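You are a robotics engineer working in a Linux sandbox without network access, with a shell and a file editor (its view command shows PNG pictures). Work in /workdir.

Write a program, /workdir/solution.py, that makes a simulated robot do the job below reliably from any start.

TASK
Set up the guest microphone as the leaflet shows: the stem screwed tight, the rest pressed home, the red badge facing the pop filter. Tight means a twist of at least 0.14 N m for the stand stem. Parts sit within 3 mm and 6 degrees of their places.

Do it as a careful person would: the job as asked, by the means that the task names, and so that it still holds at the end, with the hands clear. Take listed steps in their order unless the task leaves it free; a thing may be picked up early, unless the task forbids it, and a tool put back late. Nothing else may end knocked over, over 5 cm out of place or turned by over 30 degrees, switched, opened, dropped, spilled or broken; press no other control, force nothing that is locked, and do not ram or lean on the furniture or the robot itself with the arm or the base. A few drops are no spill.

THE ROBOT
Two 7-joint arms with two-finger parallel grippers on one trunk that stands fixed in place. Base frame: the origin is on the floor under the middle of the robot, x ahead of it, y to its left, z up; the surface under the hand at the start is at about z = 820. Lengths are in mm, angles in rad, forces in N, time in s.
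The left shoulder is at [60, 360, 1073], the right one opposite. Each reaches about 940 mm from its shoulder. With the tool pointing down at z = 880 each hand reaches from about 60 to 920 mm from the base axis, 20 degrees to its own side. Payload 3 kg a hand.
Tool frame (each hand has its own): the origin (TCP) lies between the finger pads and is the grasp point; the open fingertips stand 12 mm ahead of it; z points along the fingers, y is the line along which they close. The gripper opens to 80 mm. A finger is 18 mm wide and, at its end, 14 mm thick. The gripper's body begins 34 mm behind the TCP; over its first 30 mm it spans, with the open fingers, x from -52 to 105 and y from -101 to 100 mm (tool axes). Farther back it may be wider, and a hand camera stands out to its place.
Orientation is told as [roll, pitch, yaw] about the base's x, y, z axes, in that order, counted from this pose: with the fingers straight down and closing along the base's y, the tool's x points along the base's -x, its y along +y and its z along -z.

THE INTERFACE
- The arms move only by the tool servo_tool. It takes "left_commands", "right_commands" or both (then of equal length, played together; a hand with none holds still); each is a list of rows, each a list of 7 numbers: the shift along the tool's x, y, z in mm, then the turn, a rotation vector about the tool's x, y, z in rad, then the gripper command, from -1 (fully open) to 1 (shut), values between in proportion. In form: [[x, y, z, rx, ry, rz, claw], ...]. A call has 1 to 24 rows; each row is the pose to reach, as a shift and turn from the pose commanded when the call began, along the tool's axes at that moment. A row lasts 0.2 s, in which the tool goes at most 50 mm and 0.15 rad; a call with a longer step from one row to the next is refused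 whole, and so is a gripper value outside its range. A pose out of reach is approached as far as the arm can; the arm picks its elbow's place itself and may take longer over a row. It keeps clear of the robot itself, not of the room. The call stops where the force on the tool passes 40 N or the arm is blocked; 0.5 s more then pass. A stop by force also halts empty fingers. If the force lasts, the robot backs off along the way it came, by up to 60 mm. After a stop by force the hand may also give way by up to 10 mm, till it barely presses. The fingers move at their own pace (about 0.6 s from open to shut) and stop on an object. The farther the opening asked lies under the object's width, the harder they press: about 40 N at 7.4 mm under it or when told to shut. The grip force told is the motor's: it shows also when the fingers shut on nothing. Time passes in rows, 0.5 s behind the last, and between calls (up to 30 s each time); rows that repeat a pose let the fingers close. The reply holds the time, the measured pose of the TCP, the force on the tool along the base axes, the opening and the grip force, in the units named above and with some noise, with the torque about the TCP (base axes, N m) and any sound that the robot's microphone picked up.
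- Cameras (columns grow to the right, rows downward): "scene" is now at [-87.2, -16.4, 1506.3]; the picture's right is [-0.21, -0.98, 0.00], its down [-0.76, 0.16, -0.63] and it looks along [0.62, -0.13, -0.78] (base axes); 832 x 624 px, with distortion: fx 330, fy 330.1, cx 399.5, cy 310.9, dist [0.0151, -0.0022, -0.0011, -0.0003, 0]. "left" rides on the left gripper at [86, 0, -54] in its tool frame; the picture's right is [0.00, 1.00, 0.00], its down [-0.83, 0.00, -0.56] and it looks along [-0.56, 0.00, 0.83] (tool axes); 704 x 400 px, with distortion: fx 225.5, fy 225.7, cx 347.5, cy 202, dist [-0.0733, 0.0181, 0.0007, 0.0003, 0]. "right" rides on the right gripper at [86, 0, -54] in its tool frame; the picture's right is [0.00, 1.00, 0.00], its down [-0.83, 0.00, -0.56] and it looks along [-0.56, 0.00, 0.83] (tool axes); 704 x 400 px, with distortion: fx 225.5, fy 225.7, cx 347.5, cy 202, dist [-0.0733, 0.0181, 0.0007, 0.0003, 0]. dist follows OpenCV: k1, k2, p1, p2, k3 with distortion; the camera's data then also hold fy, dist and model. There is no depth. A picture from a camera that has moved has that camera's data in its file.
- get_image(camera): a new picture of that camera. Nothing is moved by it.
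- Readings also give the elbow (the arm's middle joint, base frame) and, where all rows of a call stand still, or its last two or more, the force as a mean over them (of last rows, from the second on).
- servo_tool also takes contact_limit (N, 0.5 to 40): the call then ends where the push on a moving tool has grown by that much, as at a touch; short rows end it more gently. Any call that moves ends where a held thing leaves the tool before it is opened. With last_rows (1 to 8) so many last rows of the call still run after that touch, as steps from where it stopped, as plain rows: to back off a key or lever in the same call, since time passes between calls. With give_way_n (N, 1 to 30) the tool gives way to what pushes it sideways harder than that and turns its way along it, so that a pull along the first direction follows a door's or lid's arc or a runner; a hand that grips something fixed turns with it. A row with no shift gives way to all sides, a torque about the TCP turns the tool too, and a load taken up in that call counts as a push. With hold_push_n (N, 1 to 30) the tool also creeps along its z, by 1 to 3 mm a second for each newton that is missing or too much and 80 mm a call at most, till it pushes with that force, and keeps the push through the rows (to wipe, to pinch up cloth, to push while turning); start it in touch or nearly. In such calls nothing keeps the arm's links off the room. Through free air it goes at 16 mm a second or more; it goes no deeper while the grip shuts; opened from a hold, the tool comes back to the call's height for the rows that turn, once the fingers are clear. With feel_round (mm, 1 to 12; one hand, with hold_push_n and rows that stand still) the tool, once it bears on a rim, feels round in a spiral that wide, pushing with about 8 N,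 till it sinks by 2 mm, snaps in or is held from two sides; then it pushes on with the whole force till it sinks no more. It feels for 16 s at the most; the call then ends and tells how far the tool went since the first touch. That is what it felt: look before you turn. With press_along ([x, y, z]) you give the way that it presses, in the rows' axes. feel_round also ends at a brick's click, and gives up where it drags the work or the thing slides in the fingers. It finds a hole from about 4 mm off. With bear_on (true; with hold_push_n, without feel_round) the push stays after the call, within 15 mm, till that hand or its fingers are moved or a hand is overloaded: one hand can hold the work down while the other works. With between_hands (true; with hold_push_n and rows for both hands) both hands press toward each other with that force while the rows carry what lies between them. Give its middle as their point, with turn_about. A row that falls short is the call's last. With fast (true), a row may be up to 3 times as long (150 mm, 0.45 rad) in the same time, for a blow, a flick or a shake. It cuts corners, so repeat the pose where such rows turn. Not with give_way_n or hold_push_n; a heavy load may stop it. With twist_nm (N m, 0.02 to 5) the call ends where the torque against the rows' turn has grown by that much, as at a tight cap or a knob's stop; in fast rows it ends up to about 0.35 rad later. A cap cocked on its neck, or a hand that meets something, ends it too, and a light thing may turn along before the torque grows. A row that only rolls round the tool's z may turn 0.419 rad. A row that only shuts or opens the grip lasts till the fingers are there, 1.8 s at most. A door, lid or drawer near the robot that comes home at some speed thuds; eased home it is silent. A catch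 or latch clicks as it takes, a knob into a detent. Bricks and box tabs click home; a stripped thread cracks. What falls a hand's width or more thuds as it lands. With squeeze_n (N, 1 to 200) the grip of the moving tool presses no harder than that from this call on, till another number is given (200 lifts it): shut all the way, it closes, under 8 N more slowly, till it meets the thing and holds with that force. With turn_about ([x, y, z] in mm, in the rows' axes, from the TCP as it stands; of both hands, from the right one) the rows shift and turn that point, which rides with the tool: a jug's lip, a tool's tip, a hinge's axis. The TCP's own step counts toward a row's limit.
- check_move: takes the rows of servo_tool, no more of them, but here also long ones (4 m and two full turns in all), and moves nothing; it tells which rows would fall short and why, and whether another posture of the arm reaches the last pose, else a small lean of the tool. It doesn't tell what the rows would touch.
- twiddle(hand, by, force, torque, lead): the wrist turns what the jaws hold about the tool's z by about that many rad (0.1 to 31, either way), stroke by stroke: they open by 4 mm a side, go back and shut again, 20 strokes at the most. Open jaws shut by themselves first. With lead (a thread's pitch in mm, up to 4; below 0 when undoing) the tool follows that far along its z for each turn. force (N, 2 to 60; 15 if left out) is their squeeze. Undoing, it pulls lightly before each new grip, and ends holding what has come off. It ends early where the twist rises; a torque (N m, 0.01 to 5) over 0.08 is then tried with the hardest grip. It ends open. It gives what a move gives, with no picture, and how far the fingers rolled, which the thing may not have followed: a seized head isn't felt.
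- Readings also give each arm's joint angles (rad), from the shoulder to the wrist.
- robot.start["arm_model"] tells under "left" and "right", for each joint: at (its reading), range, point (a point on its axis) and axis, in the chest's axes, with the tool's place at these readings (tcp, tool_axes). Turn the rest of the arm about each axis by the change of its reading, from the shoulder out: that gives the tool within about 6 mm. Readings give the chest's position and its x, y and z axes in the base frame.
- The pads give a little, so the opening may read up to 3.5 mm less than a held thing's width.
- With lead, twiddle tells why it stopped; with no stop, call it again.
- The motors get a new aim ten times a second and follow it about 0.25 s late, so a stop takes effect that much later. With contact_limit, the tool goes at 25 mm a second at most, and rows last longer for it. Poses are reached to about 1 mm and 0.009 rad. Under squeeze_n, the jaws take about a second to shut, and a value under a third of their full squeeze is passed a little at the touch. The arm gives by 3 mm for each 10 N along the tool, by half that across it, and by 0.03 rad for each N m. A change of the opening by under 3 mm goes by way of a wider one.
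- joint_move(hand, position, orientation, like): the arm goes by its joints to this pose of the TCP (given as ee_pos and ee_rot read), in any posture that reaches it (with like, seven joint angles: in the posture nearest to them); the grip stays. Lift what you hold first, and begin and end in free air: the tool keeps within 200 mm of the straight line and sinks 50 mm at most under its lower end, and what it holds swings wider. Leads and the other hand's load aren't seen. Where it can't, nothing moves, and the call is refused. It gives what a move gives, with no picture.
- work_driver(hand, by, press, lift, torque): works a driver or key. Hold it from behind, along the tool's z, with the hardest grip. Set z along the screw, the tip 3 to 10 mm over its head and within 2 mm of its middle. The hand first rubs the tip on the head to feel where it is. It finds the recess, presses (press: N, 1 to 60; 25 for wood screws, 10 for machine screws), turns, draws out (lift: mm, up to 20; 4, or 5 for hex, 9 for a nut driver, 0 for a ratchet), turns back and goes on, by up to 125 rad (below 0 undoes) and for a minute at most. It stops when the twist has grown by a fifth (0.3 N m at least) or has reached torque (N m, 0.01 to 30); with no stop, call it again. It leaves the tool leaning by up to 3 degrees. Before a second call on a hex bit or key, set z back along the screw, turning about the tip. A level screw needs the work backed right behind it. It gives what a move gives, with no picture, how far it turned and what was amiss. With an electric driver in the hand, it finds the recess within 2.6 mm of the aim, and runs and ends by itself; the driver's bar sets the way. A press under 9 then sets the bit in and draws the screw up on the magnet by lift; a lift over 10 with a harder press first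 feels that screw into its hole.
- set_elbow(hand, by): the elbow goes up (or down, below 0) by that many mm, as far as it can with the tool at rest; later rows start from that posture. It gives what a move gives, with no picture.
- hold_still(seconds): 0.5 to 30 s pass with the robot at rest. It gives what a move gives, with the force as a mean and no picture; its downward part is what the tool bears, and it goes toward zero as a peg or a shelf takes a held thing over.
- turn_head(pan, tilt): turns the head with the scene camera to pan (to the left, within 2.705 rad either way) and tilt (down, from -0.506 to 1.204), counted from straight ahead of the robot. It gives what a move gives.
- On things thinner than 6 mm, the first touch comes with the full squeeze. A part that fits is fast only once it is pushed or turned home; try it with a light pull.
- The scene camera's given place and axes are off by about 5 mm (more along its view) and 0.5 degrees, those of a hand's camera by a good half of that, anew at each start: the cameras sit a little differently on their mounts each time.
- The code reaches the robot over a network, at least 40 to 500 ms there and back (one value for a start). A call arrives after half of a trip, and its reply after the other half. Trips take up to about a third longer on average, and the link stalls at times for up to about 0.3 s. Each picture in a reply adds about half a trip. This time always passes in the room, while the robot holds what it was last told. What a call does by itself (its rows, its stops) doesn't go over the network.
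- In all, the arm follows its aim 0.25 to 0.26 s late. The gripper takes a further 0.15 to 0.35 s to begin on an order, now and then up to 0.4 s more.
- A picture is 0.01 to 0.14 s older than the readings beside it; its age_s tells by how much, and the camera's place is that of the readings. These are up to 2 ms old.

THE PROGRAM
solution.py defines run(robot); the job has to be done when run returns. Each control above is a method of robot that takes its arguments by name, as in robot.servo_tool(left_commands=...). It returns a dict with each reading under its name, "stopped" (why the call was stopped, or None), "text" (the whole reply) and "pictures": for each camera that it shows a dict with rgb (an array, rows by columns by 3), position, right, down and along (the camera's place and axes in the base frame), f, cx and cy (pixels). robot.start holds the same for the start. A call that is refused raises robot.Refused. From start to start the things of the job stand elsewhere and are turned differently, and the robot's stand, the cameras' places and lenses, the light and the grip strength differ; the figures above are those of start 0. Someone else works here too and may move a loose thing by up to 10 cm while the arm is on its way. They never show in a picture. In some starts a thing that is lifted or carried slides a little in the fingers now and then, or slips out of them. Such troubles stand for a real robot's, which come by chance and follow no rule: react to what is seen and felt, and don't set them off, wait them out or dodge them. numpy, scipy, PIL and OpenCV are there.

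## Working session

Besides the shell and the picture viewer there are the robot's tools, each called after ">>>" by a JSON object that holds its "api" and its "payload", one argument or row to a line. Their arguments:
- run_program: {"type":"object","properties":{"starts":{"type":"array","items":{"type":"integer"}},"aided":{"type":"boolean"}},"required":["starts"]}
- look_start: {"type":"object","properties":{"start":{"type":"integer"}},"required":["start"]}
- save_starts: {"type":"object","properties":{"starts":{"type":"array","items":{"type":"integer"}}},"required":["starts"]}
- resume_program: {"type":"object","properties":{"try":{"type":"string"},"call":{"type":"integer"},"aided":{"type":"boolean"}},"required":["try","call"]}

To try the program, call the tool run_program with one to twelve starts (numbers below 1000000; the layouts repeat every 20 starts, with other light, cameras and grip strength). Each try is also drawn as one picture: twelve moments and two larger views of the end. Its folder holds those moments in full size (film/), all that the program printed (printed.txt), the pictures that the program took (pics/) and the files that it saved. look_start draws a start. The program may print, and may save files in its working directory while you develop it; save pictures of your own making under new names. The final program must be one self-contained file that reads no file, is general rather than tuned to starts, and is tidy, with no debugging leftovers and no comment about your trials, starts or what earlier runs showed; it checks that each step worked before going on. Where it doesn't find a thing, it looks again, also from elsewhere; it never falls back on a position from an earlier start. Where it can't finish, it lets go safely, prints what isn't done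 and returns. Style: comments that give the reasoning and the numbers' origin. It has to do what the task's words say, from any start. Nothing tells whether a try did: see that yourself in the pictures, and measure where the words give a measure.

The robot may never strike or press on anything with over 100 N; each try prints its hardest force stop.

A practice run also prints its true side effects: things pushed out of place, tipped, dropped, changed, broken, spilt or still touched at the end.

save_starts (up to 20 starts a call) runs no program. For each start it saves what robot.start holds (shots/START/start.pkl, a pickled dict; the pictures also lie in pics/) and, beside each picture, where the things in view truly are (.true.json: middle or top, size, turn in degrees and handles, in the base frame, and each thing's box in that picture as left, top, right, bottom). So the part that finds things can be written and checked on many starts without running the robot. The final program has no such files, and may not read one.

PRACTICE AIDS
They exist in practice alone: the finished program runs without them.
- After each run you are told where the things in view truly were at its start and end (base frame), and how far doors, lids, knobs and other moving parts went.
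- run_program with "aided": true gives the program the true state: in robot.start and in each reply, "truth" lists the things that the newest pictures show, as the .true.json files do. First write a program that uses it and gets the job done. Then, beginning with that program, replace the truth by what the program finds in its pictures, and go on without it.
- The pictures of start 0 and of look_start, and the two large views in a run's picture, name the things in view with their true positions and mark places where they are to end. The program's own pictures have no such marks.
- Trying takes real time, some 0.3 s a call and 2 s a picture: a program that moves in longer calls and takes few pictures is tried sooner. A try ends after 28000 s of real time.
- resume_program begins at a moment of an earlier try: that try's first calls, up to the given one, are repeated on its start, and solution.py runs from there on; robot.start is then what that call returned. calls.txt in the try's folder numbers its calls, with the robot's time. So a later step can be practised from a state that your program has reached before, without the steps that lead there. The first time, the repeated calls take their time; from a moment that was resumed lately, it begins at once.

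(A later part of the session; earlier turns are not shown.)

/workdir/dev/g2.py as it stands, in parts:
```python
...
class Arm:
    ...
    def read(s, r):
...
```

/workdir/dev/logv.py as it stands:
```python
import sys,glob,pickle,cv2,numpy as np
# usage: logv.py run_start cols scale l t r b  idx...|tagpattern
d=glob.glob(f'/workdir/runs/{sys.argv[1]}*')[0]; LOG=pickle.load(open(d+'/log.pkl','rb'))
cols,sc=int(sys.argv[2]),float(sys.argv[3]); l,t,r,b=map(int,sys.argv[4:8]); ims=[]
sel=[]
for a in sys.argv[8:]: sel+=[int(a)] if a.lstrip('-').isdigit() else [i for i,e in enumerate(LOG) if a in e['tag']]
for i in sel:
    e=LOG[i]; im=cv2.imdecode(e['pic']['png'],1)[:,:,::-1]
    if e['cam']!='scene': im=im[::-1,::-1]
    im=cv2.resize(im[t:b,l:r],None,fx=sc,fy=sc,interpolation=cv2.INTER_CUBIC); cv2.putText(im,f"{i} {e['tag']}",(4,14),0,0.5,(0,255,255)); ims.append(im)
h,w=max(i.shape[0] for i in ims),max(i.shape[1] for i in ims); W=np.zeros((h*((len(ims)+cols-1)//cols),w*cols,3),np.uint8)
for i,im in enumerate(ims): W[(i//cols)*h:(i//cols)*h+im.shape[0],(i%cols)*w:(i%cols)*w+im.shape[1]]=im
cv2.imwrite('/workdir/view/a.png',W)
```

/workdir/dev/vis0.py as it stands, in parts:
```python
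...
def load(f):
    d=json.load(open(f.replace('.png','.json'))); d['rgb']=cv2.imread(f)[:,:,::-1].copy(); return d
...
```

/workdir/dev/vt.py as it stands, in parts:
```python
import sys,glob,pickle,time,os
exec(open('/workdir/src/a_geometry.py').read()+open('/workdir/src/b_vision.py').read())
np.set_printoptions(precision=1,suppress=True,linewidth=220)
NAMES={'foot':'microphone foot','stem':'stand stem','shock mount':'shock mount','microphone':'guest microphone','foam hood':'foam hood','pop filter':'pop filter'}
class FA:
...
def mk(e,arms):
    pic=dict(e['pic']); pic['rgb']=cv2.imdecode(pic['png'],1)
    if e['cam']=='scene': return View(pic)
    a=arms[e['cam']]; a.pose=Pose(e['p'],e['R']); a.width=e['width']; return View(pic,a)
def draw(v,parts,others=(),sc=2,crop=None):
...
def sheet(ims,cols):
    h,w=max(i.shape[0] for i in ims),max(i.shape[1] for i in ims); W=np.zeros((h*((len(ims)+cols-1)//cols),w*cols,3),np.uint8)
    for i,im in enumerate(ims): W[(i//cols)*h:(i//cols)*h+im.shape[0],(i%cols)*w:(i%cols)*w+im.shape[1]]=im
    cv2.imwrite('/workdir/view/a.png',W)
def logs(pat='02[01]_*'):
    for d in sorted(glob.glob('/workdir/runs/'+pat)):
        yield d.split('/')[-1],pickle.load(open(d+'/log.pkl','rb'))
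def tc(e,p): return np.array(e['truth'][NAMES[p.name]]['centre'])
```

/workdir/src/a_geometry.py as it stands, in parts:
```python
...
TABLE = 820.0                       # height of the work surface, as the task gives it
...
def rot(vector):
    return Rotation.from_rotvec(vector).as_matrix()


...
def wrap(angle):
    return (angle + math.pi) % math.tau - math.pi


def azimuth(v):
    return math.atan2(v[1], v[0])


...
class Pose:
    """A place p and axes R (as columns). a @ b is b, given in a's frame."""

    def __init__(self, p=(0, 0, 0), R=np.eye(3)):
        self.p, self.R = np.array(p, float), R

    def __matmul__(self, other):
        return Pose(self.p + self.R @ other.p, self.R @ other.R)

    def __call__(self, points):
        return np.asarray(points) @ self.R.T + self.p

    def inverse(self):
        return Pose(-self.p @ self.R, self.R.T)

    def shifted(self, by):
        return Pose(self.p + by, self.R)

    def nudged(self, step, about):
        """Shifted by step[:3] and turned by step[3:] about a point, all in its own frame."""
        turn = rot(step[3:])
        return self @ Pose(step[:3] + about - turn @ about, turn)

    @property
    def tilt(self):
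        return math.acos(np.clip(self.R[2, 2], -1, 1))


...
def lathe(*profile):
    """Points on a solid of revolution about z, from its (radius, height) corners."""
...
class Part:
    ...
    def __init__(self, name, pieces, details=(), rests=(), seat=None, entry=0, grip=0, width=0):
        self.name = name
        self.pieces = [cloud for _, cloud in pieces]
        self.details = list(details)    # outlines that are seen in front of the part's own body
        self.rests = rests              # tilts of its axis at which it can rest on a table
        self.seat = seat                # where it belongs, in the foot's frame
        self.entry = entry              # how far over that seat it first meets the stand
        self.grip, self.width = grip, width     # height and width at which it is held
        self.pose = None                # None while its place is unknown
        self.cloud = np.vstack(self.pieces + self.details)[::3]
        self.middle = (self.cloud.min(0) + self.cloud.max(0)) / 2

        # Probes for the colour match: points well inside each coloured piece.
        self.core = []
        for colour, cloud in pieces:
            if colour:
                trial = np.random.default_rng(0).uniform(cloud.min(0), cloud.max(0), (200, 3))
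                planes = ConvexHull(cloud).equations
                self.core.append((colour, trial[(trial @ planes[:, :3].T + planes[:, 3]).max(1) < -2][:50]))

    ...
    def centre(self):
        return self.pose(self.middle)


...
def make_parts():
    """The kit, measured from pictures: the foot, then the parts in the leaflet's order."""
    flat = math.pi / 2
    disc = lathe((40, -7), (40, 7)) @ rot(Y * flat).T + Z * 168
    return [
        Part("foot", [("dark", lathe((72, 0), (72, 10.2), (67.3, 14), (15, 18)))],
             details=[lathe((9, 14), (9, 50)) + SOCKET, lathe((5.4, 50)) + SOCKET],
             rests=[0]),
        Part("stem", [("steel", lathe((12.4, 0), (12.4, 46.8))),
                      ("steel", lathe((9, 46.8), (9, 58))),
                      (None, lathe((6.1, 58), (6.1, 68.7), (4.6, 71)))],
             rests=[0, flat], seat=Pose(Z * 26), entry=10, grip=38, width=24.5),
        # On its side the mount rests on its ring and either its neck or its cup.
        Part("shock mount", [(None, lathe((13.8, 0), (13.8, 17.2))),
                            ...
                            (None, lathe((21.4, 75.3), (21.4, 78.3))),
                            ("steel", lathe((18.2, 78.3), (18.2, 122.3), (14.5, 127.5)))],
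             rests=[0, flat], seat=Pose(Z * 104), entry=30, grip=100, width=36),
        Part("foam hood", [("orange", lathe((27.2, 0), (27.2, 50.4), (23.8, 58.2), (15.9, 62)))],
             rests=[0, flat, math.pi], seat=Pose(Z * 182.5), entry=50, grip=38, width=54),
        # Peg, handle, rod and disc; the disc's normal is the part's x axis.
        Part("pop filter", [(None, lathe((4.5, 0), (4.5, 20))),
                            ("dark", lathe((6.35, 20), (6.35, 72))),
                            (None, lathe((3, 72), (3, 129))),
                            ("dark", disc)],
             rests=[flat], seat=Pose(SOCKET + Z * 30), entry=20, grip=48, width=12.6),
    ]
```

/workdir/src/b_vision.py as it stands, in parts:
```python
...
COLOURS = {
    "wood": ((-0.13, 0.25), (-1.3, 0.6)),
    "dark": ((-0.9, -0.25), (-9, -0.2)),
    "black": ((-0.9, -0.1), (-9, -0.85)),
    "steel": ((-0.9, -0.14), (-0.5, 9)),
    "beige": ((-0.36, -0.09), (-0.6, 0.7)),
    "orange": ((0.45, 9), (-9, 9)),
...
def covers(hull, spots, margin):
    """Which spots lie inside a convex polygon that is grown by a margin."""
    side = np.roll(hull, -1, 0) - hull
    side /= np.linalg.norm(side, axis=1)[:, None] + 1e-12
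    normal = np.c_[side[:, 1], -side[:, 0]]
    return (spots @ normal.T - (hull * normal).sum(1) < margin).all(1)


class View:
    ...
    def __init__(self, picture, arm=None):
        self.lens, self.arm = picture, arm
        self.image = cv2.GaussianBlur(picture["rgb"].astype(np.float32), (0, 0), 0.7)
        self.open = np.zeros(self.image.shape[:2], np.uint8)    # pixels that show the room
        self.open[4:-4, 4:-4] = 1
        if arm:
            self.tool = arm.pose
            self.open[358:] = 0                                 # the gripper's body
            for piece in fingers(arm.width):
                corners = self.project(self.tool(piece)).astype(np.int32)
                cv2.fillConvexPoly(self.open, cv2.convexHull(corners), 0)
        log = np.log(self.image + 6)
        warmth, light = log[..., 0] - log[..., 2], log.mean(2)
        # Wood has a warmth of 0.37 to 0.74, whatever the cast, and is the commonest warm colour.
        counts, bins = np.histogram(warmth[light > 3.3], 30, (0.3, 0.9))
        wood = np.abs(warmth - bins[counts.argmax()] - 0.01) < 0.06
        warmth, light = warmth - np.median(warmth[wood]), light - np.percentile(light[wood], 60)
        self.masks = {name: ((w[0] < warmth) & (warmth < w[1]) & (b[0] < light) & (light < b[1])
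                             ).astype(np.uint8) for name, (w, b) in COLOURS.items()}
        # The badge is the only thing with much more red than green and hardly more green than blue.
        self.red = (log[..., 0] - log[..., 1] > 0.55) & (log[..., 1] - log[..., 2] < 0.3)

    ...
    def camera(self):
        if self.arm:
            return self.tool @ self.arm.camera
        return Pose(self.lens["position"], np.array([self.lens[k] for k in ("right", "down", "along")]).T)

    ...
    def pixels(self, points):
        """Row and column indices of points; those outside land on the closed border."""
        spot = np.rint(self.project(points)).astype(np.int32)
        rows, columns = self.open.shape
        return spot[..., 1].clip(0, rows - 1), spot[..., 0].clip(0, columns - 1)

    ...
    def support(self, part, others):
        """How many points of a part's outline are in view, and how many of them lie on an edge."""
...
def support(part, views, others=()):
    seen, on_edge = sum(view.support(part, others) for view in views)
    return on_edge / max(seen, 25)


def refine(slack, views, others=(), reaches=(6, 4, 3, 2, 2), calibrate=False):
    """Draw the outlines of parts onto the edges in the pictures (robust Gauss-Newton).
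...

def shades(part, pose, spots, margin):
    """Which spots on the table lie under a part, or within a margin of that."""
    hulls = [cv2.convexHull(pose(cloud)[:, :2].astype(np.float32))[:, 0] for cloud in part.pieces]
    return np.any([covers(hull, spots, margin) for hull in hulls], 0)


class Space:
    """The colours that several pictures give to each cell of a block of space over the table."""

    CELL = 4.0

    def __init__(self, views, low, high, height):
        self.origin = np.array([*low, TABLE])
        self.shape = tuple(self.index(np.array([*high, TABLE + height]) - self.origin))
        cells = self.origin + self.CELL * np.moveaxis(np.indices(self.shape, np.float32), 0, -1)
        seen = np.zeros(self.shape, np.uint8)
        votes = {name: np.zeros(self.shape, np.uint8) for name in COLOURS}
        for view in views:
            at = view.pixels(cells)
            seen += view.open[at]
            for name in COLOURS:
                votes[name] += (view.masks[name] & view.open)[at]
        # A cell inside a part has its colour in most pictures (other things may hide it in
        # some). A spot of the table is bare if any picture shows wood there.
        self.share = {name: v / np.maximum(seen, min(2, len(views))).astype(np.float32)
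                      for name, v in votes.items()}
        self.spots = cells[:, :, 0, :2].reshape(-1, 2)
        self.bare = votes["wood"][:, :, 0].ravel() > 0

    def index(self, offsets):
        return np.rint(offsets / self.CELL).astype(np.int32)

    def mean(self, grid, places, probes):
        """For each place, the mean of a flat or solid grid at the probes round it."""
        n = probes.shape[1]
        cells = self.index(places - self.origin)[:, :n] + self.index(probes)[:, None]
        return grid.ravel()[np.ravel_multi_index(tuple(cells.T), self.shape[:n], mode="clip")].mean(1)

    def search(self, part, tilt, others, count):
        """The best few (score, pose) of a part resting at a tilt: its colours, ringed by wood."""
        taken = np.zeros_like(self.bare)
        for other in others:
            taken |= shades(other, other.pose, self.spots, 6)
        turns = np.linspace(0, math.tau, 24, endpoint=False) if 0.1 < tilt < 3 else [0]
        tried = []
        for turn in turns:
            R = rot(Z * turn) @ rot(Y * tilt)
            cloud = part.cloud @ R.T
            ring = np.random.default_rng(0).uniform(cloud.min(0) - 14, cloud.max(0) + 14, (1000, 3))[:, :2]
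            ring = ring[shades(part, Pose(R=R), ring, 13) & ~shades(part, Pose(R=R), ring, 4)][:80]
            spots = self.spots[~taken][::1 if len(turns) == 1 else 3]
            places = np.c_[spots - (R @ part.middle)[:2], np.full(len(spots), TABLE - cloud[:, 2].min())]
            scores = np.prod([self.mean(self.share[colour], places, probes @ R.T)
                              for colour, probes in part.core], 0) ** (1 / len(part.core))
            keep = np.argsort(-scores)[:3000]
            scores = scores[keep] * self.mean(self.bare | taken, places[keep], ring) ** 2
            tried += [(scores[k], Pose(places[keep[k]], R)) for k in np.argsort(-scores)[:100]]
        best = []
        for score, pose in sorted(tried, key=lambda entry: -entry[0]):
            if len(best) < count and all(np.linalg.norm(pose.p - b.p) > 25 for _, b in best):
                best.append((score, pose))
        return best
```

View /workdir/start0/pics/000_scene.png

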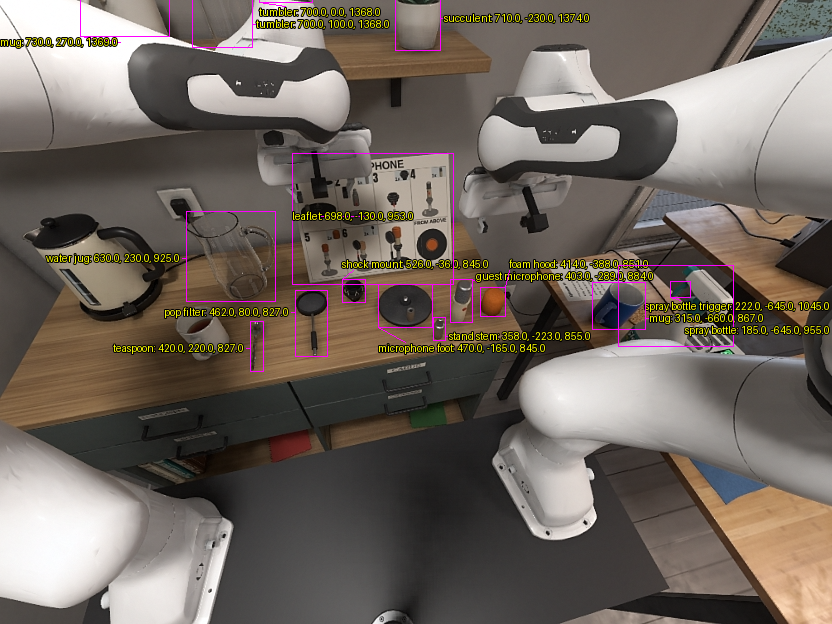

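```bash
cd /workdir; python3 dev/logv.py 021_start108 2 1 0 0 704 400 survey; python3 - <<'E'
import pickle
L=pickle.load(open('/workdir/runs/021_start108/log.pkl','rb'))
print([e['tag'] for e in L])
E
```

```text
['scene', 'survey', 'survey', 'survey', 'survey', 'survey', 'survey', 'hover stem', 'near stem', 'around stem', 'lifted stem', 'over stem', 'released stem', 'above stem', 'hover mount', 'near mount', 'around mount', 'lifted mount', 'over mount', 'released mount', 'above mount', 'hover mic', 'near mic', 'around mic', 'lifted mic', 'over mic', 'released mic', 'above mic', 'hover hood', 'near hood', 'around hood', 'lifted hood', 'over hood', 'released hood', 'above hood', 'hover filter', 'near filter', 'hover filter', 'near filter', 'around filter', 'lifted filter', 'upright filter', 'over filter', 'released filter', 'above filter']
```

View /workdir/view/a.png

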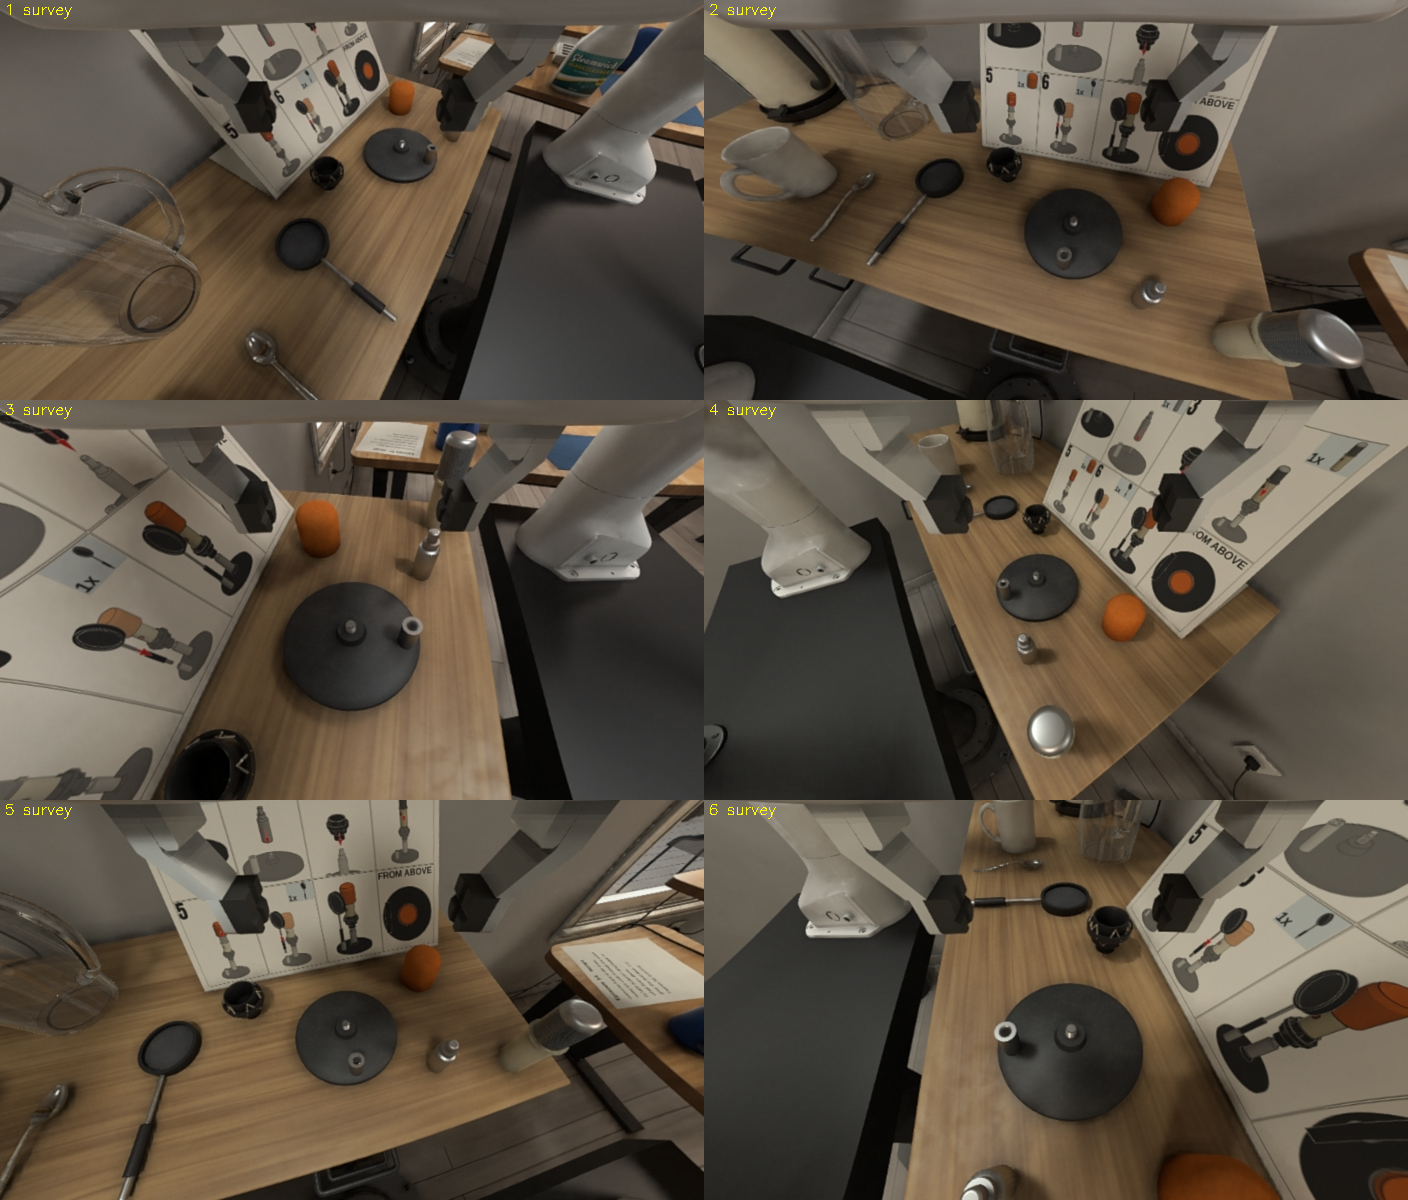

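```bash
cd /workdir; cat > dev/t3.py <<'E'
exec(open('/workdir/dev/vt.py').read())
import json
# wood reference test on all pictures
def ref(v):
    log=np.log(v.image+6); warmth,light=log[...,0]-log[...,2],log.mean(2)
    lit=warmth[light>3.3]
    grey=np.percentile(lit,8)
    counts,bins=np.histogram(lit,35,(0.25,0.95))
    counts=np.convolve(counts,[1,2,3,2,1],'same')*np.clip(bins[1:]-grey-0.2,0,0.2)
    return bins[counts.argmax()]+0.01,grey,warmth,light
from collections import defaultdict
D=defaultdict(list)
for name,LOG in logs():
    arms=dict(left=FA(),right=FA()); F=np.array(LOG[0]['truth']['microphone foot']['centre'])
    a=np.linspace(0,math.tau,200); ring=np.vstack([np.c_[F[0]+r*np.cos(a),F[1]+r*np.sin(a),0*a+820] for r in(90,100,110,120)])
    for i,e in enumerate(LOG):
        v=mk(e,arms); w,g,W,Lg=ref(v); at=v.pixels(ring); ok=v.open[at]>0
        if ok.sum()<300: continue
        t=np.percentile(W[at][ok],60)
        D[e['cam']=='scene'].append((w-t,t,g,t-g))
        if abs(w-t)>0.09: print(name,i,e['tag'],'%.2f %.2f %.2f'%(w,t,g))
for k in D: print(k,len(D[k]),np.percentile(np.array(D[k])*100,[0,5,50,95,100],axis=0).T)
E
python3 dev/t3.py
```

```text
020_start107 33 around mic 0.64 0.54 0.04
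020_start107 34 gripped mic 0.64 0.54 0.03
020_start107 35 lifted mic 0.64 0.54 0.03
020_start107 53 hover filter 0.56 0.47 0.02
020_start114 45 around hood 0.54 1.47 0.06
020_start114 46 gripped hood 0.54 1.26 0.07
020_start114 47 lifted hood 0.54 1.43 0.03
020_start118 41 around hood 0.44 1.58 0.02
020_start118 42 gripped hood 0.44 1.54 0.02
020_start118 43 lifted hood 0.44 1.51 0.01
021_start104 30 around hood 0.54 0.78 0.08
021_start104 31 lifted hood 0.54 1.53 0.08
021_start105 12 released stem 0.38 0.49 -0.04
021_start105 13 above stem 0.36 0.49 -0.06
021_start105 16 around mount 0.54 0.43 -0.05
021_start105 23 around mic 0.48 0.36 -0.02
021_start105 30 around hood 0.56 1.53 0.10
021_start105 31 lifted hood 0.54 1.47 0.00
021_start108 23 around mic 0.66 0.23 0.08
021_start110 30 around hood 0.70 1.79 0.15
021_start110 31 lifted hood 0.52 1.75 0.12
021_start110 36 near filter 0.56 0.44 0.03
021_start110 38 lifted filter 0.54 0.43 0.06
021_start110 39 slid filter 0.54 0.43 0.06
021_start110 40 lost 0.56 0.44 0.05
021_start111 35 hover filter 0.44 0.35 -0.12
021_start113 32 around hood 0.60 1.62 0.08
021_start113 33 lifted hood 0.58 1.53 0.07
021_start115 35 hover filter 0.48 0.38 -0.10
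021_start117 18 released stem 0.48 0.38 -0.12
021_start117 19 above stem 0.50 0.40 -0.06
True 22 [[ -1.8  -1.7  -0.8   0.1   0.2]
 [ 42.5  43.   58.2  65.7  74.6]
 [-13.3 -12.8  -0.1   8.6  16. ]
 [ 55.7  55.8  57.   59.   59.2]]
False 633 [[-123.    -5.8   -0.8    5.    42.7]
 [  23.3   35.4   52.7   63.5  179.3]
 [ -23.5  -14.2    3.    12.8   21.7]
 [  15.4   42.5   49.5   55.9  164.3]]
```

```bash
cd /workdir; python3 - <<'E'
s=open('src/b_vision.py').read()
old=s[s.index('        # Wood has a warmth of 0.37'):s.index('        warmth, light = warmth - np.median')]
new='''        # Wood is the commonest colour that is clearly warmer than the picture's greys.
        lit = warmth[light > 3.3]
        counts, bins = np.histogram(lit, 35, (0.25, 0.95))
        counts = np.convolve(counts, [1, 2, 3, 2, 1], "same") * (bins[1:] - np.percentile(lit, 8) - 0.2).clip(0, 0.2)
        wood = np.abs(warmth - bins[counts.argmax()] - 0.01) < 0.06
'''
s=s.replace(old,new)
open('src/b_vision.py','w').write(s)
E
cat > dev/t4.py <<'E'
exec(open('/workdir/dev/vt.py').read())
from collections import defaultdict
parts=make_parts(); D=defaultdict(list)
def truepose(e,p):
    t=e['truth'][NAMES[p.name]]; c=np.array(t['centre'])
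    if p.name=='pop filter':
        R=rot(Z*math.radians(t['yaw']+90))@rot(Y*math.pi/2); return Pose(c-R@p.middle,R)
    return Pose([c[0],c[1],820],rot(Z*(math.pi if p.name=='foot' else 0)))
for name,LOG in logs('021*'):
    arms=dict(left=FA(),right=FA())
    for e in LOG[:7]:
        v=mk(e,arms); log=np.log(v.image+6); W,Lg=log[...,0]-log[...,2],log.mean(2)
        m=v.masks['wood']>0; w0=np.median(W[m]); l0=np.percentile(Lg[m],60)
        for p in parts:
            pose=truepose(e,p)
            for k,(c,pr) in enumerate(p.core):
                at=v.pixels(pose(pr)); ok=v.open[at]>0
                D[p.name,k,e['cam']=='scene']+=list(np.c_[W[at]-w0,Lg[at]-l0][ok])
np.set_printoptions(precision=2)
for k in sorted(D): print(k,len(D[k]),*np.percentile(D[k],[3,15,50,85,97],axis=0).T)
E
python3 dev/t4.py
```

```text
('foam hood', 0, False) 2834 [0.5  0.93 1.03 1.19 1.3 ] [-1.45 -1.05 -0.58 -0.19 -0.07]
('foam hood', 0, True) 600 [-0.02  0.75  0.94  1.02  1.09] [-0.8  -0.49 -0.23 -0.11 -0.04]
('foot', 0, False) 3450 [-0.55 -0.53 -0.5  -0.44 -0.31] [-1.31 -1.08 -0.66 -0.4  -0.13]
('foot', 0, True) 600 [-0.56 -0.55 -0.52 -0.33 -0.13] [-0.87 -0.72 -0.6  -0.44 -0.05]
('microphone', 0, False) 2467 [-0.5  -0.33 -0.2  -0.08  0.01] [-0.76 -0.48 -0.15  0.16  0.38]
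('microphone', 0, True) 600 [-0.5  -0.35 -0.25 -0.17  0.05] [-0.38 -0.28  0.17  0.28  0.32]
('microphone', 1, False) 2223 [-0.54 -0.5  -0.41 -0.28 -0.18] [-0.96 -0.73 -0.38  0.11  0.58]
('microphone', 1, True) 600 [-0.54 -0.51 -0.46 -0.34 -0.03] [-0.44 -0.38 -0.29  0.01  0.39]
('pop filter', 0, False) 2292 [-0.51 -0.49 -0.41 -0.16 -0.01] [-1.57 -1.33 -0.98 -0.61 -0.25]
('pop filter', 0, True) 600 [-0.47 -0.4  -0.22 -0.06  0.  ] [-0.97 -0.93 -0.79 -0.15  0.  ]
('pop filter', 1, False) 2850 [-0.57 -0.56 -0.53 -0.43 -0.18] [-1.65 -1.27 -0.77 -0.48 -0.38]
('pop filter', 1, True) 600 [-0.59 -0.58 -0.56 -0.32 -0.04] [-1.36 -1.   -0.51 -0.43 -0.21]
('shock mount', 0, False) 3212 [-0.6  -0.54 -0.45 -0.32 -0.19] [-2.59 -2.28 -1.61 -1.13 -0.63]
('shock mount', 0, True) 600 [-0.58 -0.54 -0.45 -0.33 -0.11] [-1.89 -1.73 -1.32 -0.45  0.09]
('stem', 0, False) 3181 [-0.52 -0.43 -0.17 -0.    0.06] [-0.88 -0.62 -0.34  0.03  0.47]
('stem', 0, True) 600 [-0.48 -0.37 -0.17 -0.03  0.02] [-0.49 -0.39 -0.29 -0.04  0.41]
('stem', 1, False) 2916 [-0.53 -0.48 -0.34 -0.22 -0.14] [-0.88 -0.62 -0.34  0.14  0.51]
('stem', 1, True) 600 [-0.47 -0.41 -0.32 -0.17 -0.03] [-0.47 -0.41 -0.3  -0.06  0.17]
```

```bash
cd /workdir; python3 - <<'E'
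s=open('src/b_vision.py').read()
s=s.replace('"dark": ((-0.9, -0.25), (-9, -0.2)),','"dark": ((-0.9, -0.2), (-9, 0)),')
s=s.replace('"steel": ((-0.9, -0.14), (-0.5, 9)),','"steel": ((-0.9, -0.12), (-0.9, 9)),')
s=s.replace('"beige": ((-0.36, -0.09), (-0.6, 0.7)),','"beige": ((-0.38, -0.06), (-0.75, 0.7)),')
i=s.index('def shades(')
s=s[:i]+'''class Space:
    """What several pictures tell of each cell of a block of space over the table."""

    CELL = 4.0

    def __init__(self, views, low, high, height):
        self.origin = np.array([*low, TABLE])
        self.shape = tuple(self.index(np.array([*high, TABLE + height]) - self.origin))
        self.cells = self.origin + self.CELL * np.moveaxis(np.indices(self.shape, np.float32), 0, -1)
        seen = np.zeros(self.shape, np.uint8)
        votes = {name: np.zeros(self.shape, np.uint8) for name in COLOURS}
        for view in views:
            at = view.pixels(self.cells)
            seen += view.open[at]
            for name in COLOURS:
                votes[name] += (view.masks[name] & view.open)[at]
        # A cell inside a part has its colour in most pictures (other things may hide it in
        # some). A cell is empty if any picture shows the table's wood through it.
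        self.share = {name: v / np.maximum(seen, min(2, len(views))).astype(np.float32)
                      for name, v in votes.items()}
        self.empty = votes["wood"] > 0

    def index(self, offsets):
        return np.rint(offsets / self.CELL).astype(np.int32)

    def mean(self, grid, places, probes):
        """For each place, the mean of a grid at the probes round it."""
        cells = self.index(places - self.origin) + self.index(probes)[:, None]
        return grid.ravel()[np.ravel_multi_index(tuple(cells.T), self.shape, mode="clip")].mean(1)

    def search(self, part, tilt, others, count):
        """The best few (score, pose) of a part resting at a tilt: its colours, with air round it."""
        taken = np.zeros_like(self.empty)
        for other in others:
            close = np.linalg.norm(self.cells[:, :, 0, :2] - other.centre[:2], axis=2) < 120
            taken[close] |= other.distance(other.pose.inverse()(self.cells[close])) < 6
        share = {colour: self.share[colour] * ~taken for colour, _ in part.core}
        turns = np.linspace(0, math.tau, 24, endpoint=False) if 0.1 < tilt < 3 else [0]
        spots = self.cells[:, :, 0].reshape(-1, 3)[::1 if len(turns) == 1 else 3]
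        tried = []
        for turn in turns:
            R = rot(Z * turn) @ rot(Y * tilt)
            lift = -(part.cloud @ R[2]).min()
            places = spots - (R @ part.middle) * (1, 1, 0) + Z * lift
            scores = np.prod([self.mean(share[colour], places, probes @ R.T)
                              for colour, probes in part.core], 0) ** (1 / len(part.core))
            keep = np.argsort(-scores)[:4000]
            shell = part.shell[part.shell @ R[2] > -lift][:150] @ R.T
            scores = scores[keep] * self.mean(self.empty | taken, places[keep], shell) ** 2
            tried += [(scores[k], Pose(places[keep[k]], R)) for k in np.argsort(-scores)[:300]]
        best = []
        for score, pose in sorted(tried, key=lambda entry: -entry[0]):
            if len(best) < count and all(np.linalg.norm(pose.p - b.p) > 25 for _, b in best):
                best.append((score, pose))
        return best
'''
open('src/b_vision.py','w').write(s)
s=open('src/a_geometry.py').read()
old=s[s.index('        # Probes for the colour match'):s.index('    @property\n    def centre')]
new='''        self.planes = [np.unique(ConvexHull(cloud).equations.round(4), axis=0) for cloud in self.pieces]

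        # Probes for the colour match: well inside each coloured piece, and in the air round the part.
        random = np.random.default_rng(0)
        self.core = []
        for (colour, cloud), planes in zip(pieces, self.planes):
            if colour:
                trial = random.uniform(cloud.min(0), cloud.max(0), (200, 3))
                self.core.append((colour, trial[(trial @ planes[:, :3].T + planes[:, 3]).max(1) < -2][:50]))
        trial = random.uniform(self.cloud.min(0) - 14, self.cloud.max(0) + 14, (3000, 3))
        self.shell = trial[np.abs(self.distance(trial) - 9) < 5]

    def distance(self, points):
        """Roughly how far points, given in the part's frame, lie outside it."""
        return np.min([(points @ planes[:, :3].T + planes[:, 3]).max(-1) for planes in self.planes], 0)

'''
s=s.replace(old,new).replace('self.cloud.max(0)) / 2\n\n        self.planes','self.cloud.max(0)) / 2\n        self.planes')
s=s.replace('''[("dark", lathe((72, 0), (72, 10.2), (67.3, 14), (15, 18)))]''','''[("dark", lathe((72, 0), (72, 10.2), (67.3, 14), (15, 18)))]''')
s=s.replace('''(None, lathe((3, 72), (3, 129))),''','''(None, lathe((3, 72), (3, 129))),''')
open('src/a_geometry.py','w').write(s)
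E
cat > dev/t1.py <<'E'
exec(open('/workdir/dev/vt.py').read())
parts=make_parts(); foot=parts[0]
for name,LOG in logs():
    arms=dict(left=FA(),right=FA()); t0=time.time()
    v=mk(LOG[0],arms); S=Space([v],(250,-500),(950,500),32); line=name[4:]+' scene'
    for sc,pose in S.search(foot,0,[],2): line+=' %d/%.2f'%(np.linalg.norm((pose.p-tc(LOG[0],foot))[:2]),sc)
    V=[mk(e,arms) for e in LOG if e['tag']=='survey']
    if len(V)<6: continue
    F=tc(LOG[0],foot); S=Space(V,F[:2]-(190,340),F[:2]+(170,420),144); done=[]
    for p in [parts[i] for i in (0,4,3,2,5,1)]:
        line+='  %s:'%p.name[-4:]
        for sc,pose in S.search(p,p.rests[0],done,2)[::-1]:
            p.pose=pose; line+=' %d/%.2f'%(np.linalg.norm((p.centre-tc(LOG[0],p))[:2]),sc)
        done.append(p)
    print(line,'%.1fs'%(time.time()-t0))
E
python3 dev/t1.py
```

```text
start102 scene 6/0.18 376/0.02  foot: 258/0.41 233/0.48  hood: 23/0.45 2/0.82  hone: 7/0.55 629/0.60  ount: 24/0.43 2/0.84  lter: 155/0.39 193/0.40  stem: 290/0.60 6/0.70 3.1s
start107 scene 12/0.17 442/0.03  foot: 225/0.44 251/0.45  hood: 26/0.44 1/0.80  hone: 568/0.64 2/0.88  ount: 23/0.46 2/0.80  lter: 364/0.33 185/0.39  stem: 300/0.65 3/0.69 2.7s
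start114 scene 4/0.19 276/0.05  foot: 244/0.37 245/0.42  hood: 21/0.43 4/0.79  hone: 453/0.61 9/0.77  ount: 21/0.41 5/0.82  lter: 170/0.39 159/0.41  stem: 434/0.66 6/0.80 2.8s
start118 scene 6/0.20 554/0.04  foot: 206/0.43 227/0.46  hood: 27/0.47 2/0.86  hone: 629/0.48 656/0.63  ount: 24/0.47 1/0.82  lter: 159/0.38 179/0.39  stem: 404/0.59 5/0.70 2.2s
start100 scene 27/0.23 3/0.20  foot: 261/0.39 240/0.46  hood: 27/0.29 3/0.67  hone: 568/0.58 10/0.81  ount: 24/0.47 3/0.86  lter: 195/0.39 173/0.40  stem: 2/0.76 507/0.76 2.6s
start101 scene 19/0.23 6/0.21  foot: 258/0.45 239/0.45  hood: 34/0.35 8/0.56  hone: 7/0.63 641/0.66  ount: 397/0.35 3/0.71  lter: 492/0.36 365/0.37  stem: 338/0.73 3/0.77 2.4s
start104 scene 6/0.19 266/0.04  foot: 260/0.36 241/0.45  hood: 25/0.43 0/0.87  hone: 561/0.53 11/0.62  ount: 18/0.51 7/0.86  lter: 177/0.37 183/0.38  stem: 442/0.71 344/0.73 2.5s
start105 scene 3/0.17 341/0.02  foot: 4/0.34 235/0.40  hood: 24/0.49 1/0.86  hone: 359/0.58 2/0.69  ount: 25/0.44 1/0.85  lter: 73/0.40 162/0.44  stem: 458/0.74 3/0.84 2.7s
start108 scene 26/0.22 3/0.22  foot: 244/0.39 241/0.43  hood: 25/0.44 2/0.82  hone: 633/0.54 661/0.63  ount: 27/0.46 2/0.69  lter: 210/0.34 190/0.36  stem: 535/0.77 3/0.80 2.3s
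start110 scene 9/0.20 500/0.05  foot: 253/0.42 249/0.46  hood: 29/0.46 4/0.89  hone: 618/0.55 8/0.57  ount: 23/0.50 4/0.91  lter: 170/0.41 168/0.42  stem: 3/0.74 267/0.76 2.5s
start111 scene 18/0.22 394/0.04  foot: 273/0.48 248/0.54  hood: 29/0.49 4/0.88  hone: 23/0.58 7/0.79  ount: 26/0.44 2/0.63  lter: 182/0.34 214/0.35  stem: 366/0.64 4/0.74 2.7s
start112 scene 3/0.17 467/0.06  foot: 226/0.43 238/0.45  hood: 20/0.44 6/0.86  hone: 301/0.53 10/0.74  ount: 29/0.45 4/0.87  lter: 57/0.44 175/0.46  stem: 129/0.73 2/0.81 2.2s
start113 scene 2/0.18 327/0.03  foot: 223/0.43 253/0.45  hood: 22/0.46 2/0.73  hone: 4/0.51 644/0.53  ount: 25/0.47 2/0.83  lter: 165/0.36 51/0.39  stem: 509/0.61 1/0.80 2.0s
start115 scene 13/0.22 23/0.22  foot: 229/0.41 235/0.43  hood: 27/0.45 2/0.69  hone: 542/0.59 3/0.86  ount: 104/0.42 1/0.77  lter: 127/0.42 155/0.46  stem: 5/0.72 333/0.73 2.3s
start117 scene 2/0.20 307/0.06  foot: 250/0.42 233/0.43  hood: 24/0.49 1/0.83  hone: 31/0.53 6/0.84  ount: 24/0.54 3/0.88  lter: 184/0.39 112/0.40  stem: 158/0.53 4/0.66 2.1s
```

```bash
cd /workdir; python3 - <<'E'
s=open('src/b_vision.py').read()
s=s.replace('''            shell = part.shell[part.shell @ R[2] > -lift][:150] @ R.T
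''','''            shell = part.shell @ R.T        # wood can only show beside a part, not over it
            shell = shell[(shell[:, 2] > -lift) & ~shades(part, Pose(R=R), shell[:, :2], 4)][:150]
''')
s=s.replace('''class Space:''','''def shades(part, pose, spots, margin):
    """Which spots on the table lie under a part, or within a margin of that."""
    hulls = [cv2.convexHull(pose(cloud)[:, :2].astype(np.float32))[:, 0] for cloud in part.pieces]
    return np.any([covers(hull, spots, margin) for hull in hulls], 0)


class Space:''')
open('src/b_vision.py','w').write(s)
E
cat > dev/t5.py <<'E'
exec(open('/workdir/dev/vt.py').read())
def slack(p):
    if p.name=='pop filter': return np.array([0.1,8,8,0.15,0.002,0.002])
    return np.array([8,8,0.1,.002,.002,.2 if p.name=='foot' else .002])
for name,LOG in logs(sys.argv[1] if len(sys.argv)>1 else '02[01]_*'):
    parts=make_parts(); foot=parts[0]
    arms=dict(left=FA(),right=FA()); t0=time.time(); line=name[9:]
    V=[mk(e,arms) for e in LOG if e['tag']=='survey']
    if len(V)<6: continue
    F=tc(LOG[0],foot); S=Space(V,F[:2]-(190,340),F[:2]+(170,420),144); done=[]
    for p in [parts[i] for i in (0,4,2,3,5,1)]:
        line+='  %s:'%p.name[-4:]; C=[]
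        for sc,pose in S.search(p,p.rests[0],done,4):
            p.pose=pose if p is not foot else Pose(pose.p,rot(Z*math.pi)); refine({p:slack(p)},V,done,(6,4,3)); su=support(p,V,done); C.append((sc*su,sc,su,p.pose))
        C.sort(key=lambda c:-c[0]); 
        for c in C[1::-1]: p.pose=c[3]; line+=' %d/%d/%d'%(np.linalg.norm((p.centre-tc(LOG[0],p))[:2]),c[1]*100,c[2]*100)
        done.append(p)
        if p is foot: refine({p:slack(p)},V,done,calibrate=True)
    refine({p:slack(p) for p in done},V,done,(4,3,2,2),calibrate=True)
    print(line,'%.1fs'%(time.time()-t0))
    print('     err',*[(p.centre-tc(LOG[0],p))[:2] for p in parts],'sup',*['%.2f'%support(p,V,done) for p in parts],'yaw %.1f'%math.degrees(wrap(azimuth(foot.pose.R[:,0])-math.pi)),*[a.camera.p-FA().camera.p for a in arms.values()])
sheet([draw(v,parts,parts,1) for v in V],2)
E
python3 dev/t5.py
```

```text
102  foot: 225/57/24 0/98/79  hood: 16/38/26 0/90/84  ount: 22/41/26 0/95/85  hone: 631/62/35 0/67/82  lter: 101/70/63 0/93/69  stem: 269/72/37 0/71/77 4.5s
     err [ 0.  -0.3] [-0.4 -0.1] [-0.1 -0.3] [-0.2  0.5] [0.7 0.3] [-0.5 -0.3] sup 0.90 0.77 0.87 0.83 0.87 0.74 yaw 0.0 [-0.8 -0.8  0.1] [ 2.   0.7 -1. ]
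107  foot: 214/51/30 1/94/55  hood: 14/39/20 0/86/82  ount: 16/54/21 0/87/92  hone: 568/62/33 0/90/76  lter: 110/64/68 0/89/76  stem: 248/63/20 1/69/75 3.7s
     err [-0.1 -0. ] [-0.1  1.1] [0.4 0.5] [-0.5 -0.7] [ 0.3 -0.7] [0.4 0.7] sup 0.87 0.76 0.93 0.77 0.83 0.78 yaw -0.3 [-0.1  0.4 -4.2] [2.6 0.6 0.6]
114  foot: 6/48/24 4/98/45  hood: 0/41/76 0/88/78  ount: 15/42/39 0/90/88  hone: 581/61/28 0/83/61  lter: 64/56/66 0/90/69  stem: 56/61/35 1/80/61 4.5s
     err [-0.5 -0.1] [-1.3  0.4] [-0.2  0.4] [-0.4  0.2] [-0.   0.1] [-0.3  0.2] sup 0.86 0.73 0.84 0.64 0.85 0.76 yaw 0.1 [2.4 3.9 0.2] [-1.7  1.4 -0.8]
118  foot: 205/48/21 0/98/65  hood: 25/46/15 0/93/88  ount: 21/46/27 0/91/84  hone: 626/57/34 657/63/35  lter: 99/64/61 0/73/70  stem: 404/70/41 0/70/77 4.1s
     err [-0.5  0.3] [-0.9  0.2] [-0.6  0.5] [ 73.9 652.1] [-0.2 -0.4] [-0.7  0.6] sup 0.86 0.78 0.87 0.36 0.89 0.74 yaw -0.0 [-1.2 -1.2  4.4] [-0.1  1.1 -0.1]
100  foot: 230/54/22 1/98/49  hood: 27/28/23 0/79/70  ount: 96/36/38 1/94/87  hone: 545/59/34 3/83/41  lter: 102/74/63 0/89/72  stem: 514/73/43 0/76/78 3.6s
     err [-0.  -0.4] [-0.4 -0.1] [ 0.9 -0.8] [-1.  -0.8] [-0.5  0.3] [ 0.9 -0.3] sup 0.88 0.77 0.89 0.78 0.80 0.74 yaw -0.1 [-3.2 -2.5  0.6] [ 2.8 -2.5  2.1]
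101  foot: 14/49/16 1/97/41  hood: 30/36/12 0/58/86  ount: 24/29/32 0/89/77  hone: 641/63/31 0/75/65  lter: 66/54/53 1/89/73  stem: 363/79/32 0/78/76 4.4s
     err [-0.4 -0.1] [-0.7  1. ] [0.1 0.3] [-0.6 -0.5] [-0.8  0.1] [-0.7  0.8] sup 0.85 0.75 0.80 0.74 0.90 0.76 yaw -0.1 [-2.2  1.7  0.2] [ 3.2  0.7 -2.4]
104  foot: 239/52/19 0/97/43  hood: 28/37/28 0/96/87  ount: 21/40/31 0/95/89  hone: 565/58/33 0/67/72  lter: 90/58/68 0/89/75  stem: 326/60/31 336/72/42 3.4s
     err [-0.3 -0.2] [ 130.9 -309.7] [-0.5  0.7] [-0.  -0.6] [0.2 0.1] [-0.3  0.3] sup 0.89 0.11 0.90 0.78 0.87 0.78 yaw 0.0 [2.  1.5 3.6] [ 5.  -2.7 -3.5]
105  foot: 249/48/16 1/97/65  hood: 20/38/17 0/93/82  ount: 22/32/30 0/91/81  hone: 363/63/22 0/74/73  lter: 70/56/57 0/81/70  stem: 167/71/32 0/85/73 4.2s
     err [ 0.3 -0.2] [ 0.5 -0.2] [ 0.1 -0.4] [-0.6 -0.2] [0.5 0.4] [-0.1  0.3] sup 0.86 0.73 0.87 0.77 0.86 0.76 yaw 0.1 [ 2.4 -1.2 -3.1] [-0.4  0.2 -2. ]
108  foot: 269/46/18 3/97/56  hood: 10/40/24 0/88/82  ount: 100/39/36 0/75/88  hone: 667/55/22 655/68/20  lter: 1/64/68 113/76/66  stem: 98/67/41 0/79/75 3.5s
     err [-0.4 -0.3] [-0.4 -0.8] [-0.4  0.2] [204.7 619.2] [ 0.1 -0.5] [ 95.7 -61. ] sup 0.89 0.76 0.88 0.22 0.83 0.70 yaw -0.2 [ 4.6  0.3 -3.4] [-4.9  1.3  4.3]
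110  foot: 241/53/18 3/96/47  hood: 21/37/23 1/94/82  ount: 21/48/21 0/94/81  hone: 622/62/33 4/68/36  lter: 82/69/62 1/69/71  stem: 370/69/29 0/74/75 3.8s
     err [-0.1  0. ] [-0.3  0.1] [-0.7  0.5] [0.4 0.1] [0.7 0.4] [-0.6  0.9] sup 0.85 0.76 0.86 0.84 0.86 0.75 yaw 0.0 [-4.5 -0.9  2.2] [-3.8 -0.4  7.1]
111  foot: 282/58/17 1/94/54  hood: 25/41/20 0/94/85  ount: 131/31/22 0/68/82  hone: 304/57/32 0/83/70  lter: 110/73/62 0/81/75  stem: 374/63/27 1/74/71 3.8s
     err [-0.3 -0.1] [-0.6  0.9] [-0.7  0.1] [-0.9  0.4] [ 0.2 -0.7] [-0.4  0.7] sup 0.84 0.74 0.90 0.74 0.83 0.78 yaw -0.1 [-6.3 -1.5  8.4] [-0.2 -0.5 -1.3]
112  foot: 241/53/19 2/93/38  hood: 14/45/25 0/92/89  ount: 100/39/32 0/93/87  hone: 328/53/37 0/81/72  lter: 81/65/63 0/85/72  stem: 426/68/31 0/80/71 4.3s
     err [-0.1 -0.2] [-0.6 -0.4] [0.  0.1] [ 0.1 -0.2] [-0.6 -0.3] [0.7 0.2] sup 0.87 0.72 0.91 0.73 0.90 0.77 yaw -0.1 [ 0.9  1.6 -7. ] [ 5.7 -0.3 -0.9]
113  foot: 222/46/19 0/98/41  hood: 18/44/12 0/79/64  ount: 15/52/22 2/92/63  hone: 641/58/27 1/56/58  lter: 89/56/54 0/96/67  stem: 518/60/29 0/81/57 4.3s
     err [-0.3 -0.1] [-0.1  0.2] [-0.1  0.4] [-0.7 -0. ] [ 0.1 -0.2] [-0.1 -0.2] sup 0.81 0.65 0.80 0.63 0.79 0.72 yaw 0.1 [-0.5 -2.8  2.5] [-0.2 -3.9 -1.1]
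115  foot: 243/48/19 1/95/58  hood: 16/40/21 0/76/76  ount: 109/38/35 0/86/87  hone: 575/67/26 0/91/73  lter: 51/73/60 0/77/72  stem: 344/70/27 0/72/77 4.2s
     err [0.3 0.1] [0.2 1.1] [ 0.1 -0. ] [-0.1 -0.2] [-0.2  0.1] [0.2 0.4] sup 0.86 0.76 0.91 0.77 0.92 0.74 yaw -0.3 [-0.2 -0.8 -2.3] [ 0.3 -2.3  1.1]
117  foot: 228/51/21 4/97/60  hood: 20/42/27 0/88/86  ount: 20/54/20 0/94/83  hone: 27/57/27 0/84/63  lter: 82/57/63 1/85/69  stem: 172/57/23 1/66/71 4.2s
     err [-0.4  0.3] [0.7 1. ] [-0.3  0.5] [ 0.4 -0.1] [0.4 0.3] [-1.6  0.2] sup 0.87 0.76 0.89 0.68 0.89 0.72 yaw 0.3 [1.3 2.  2.8] [-2.3 -3.   0.4]
```

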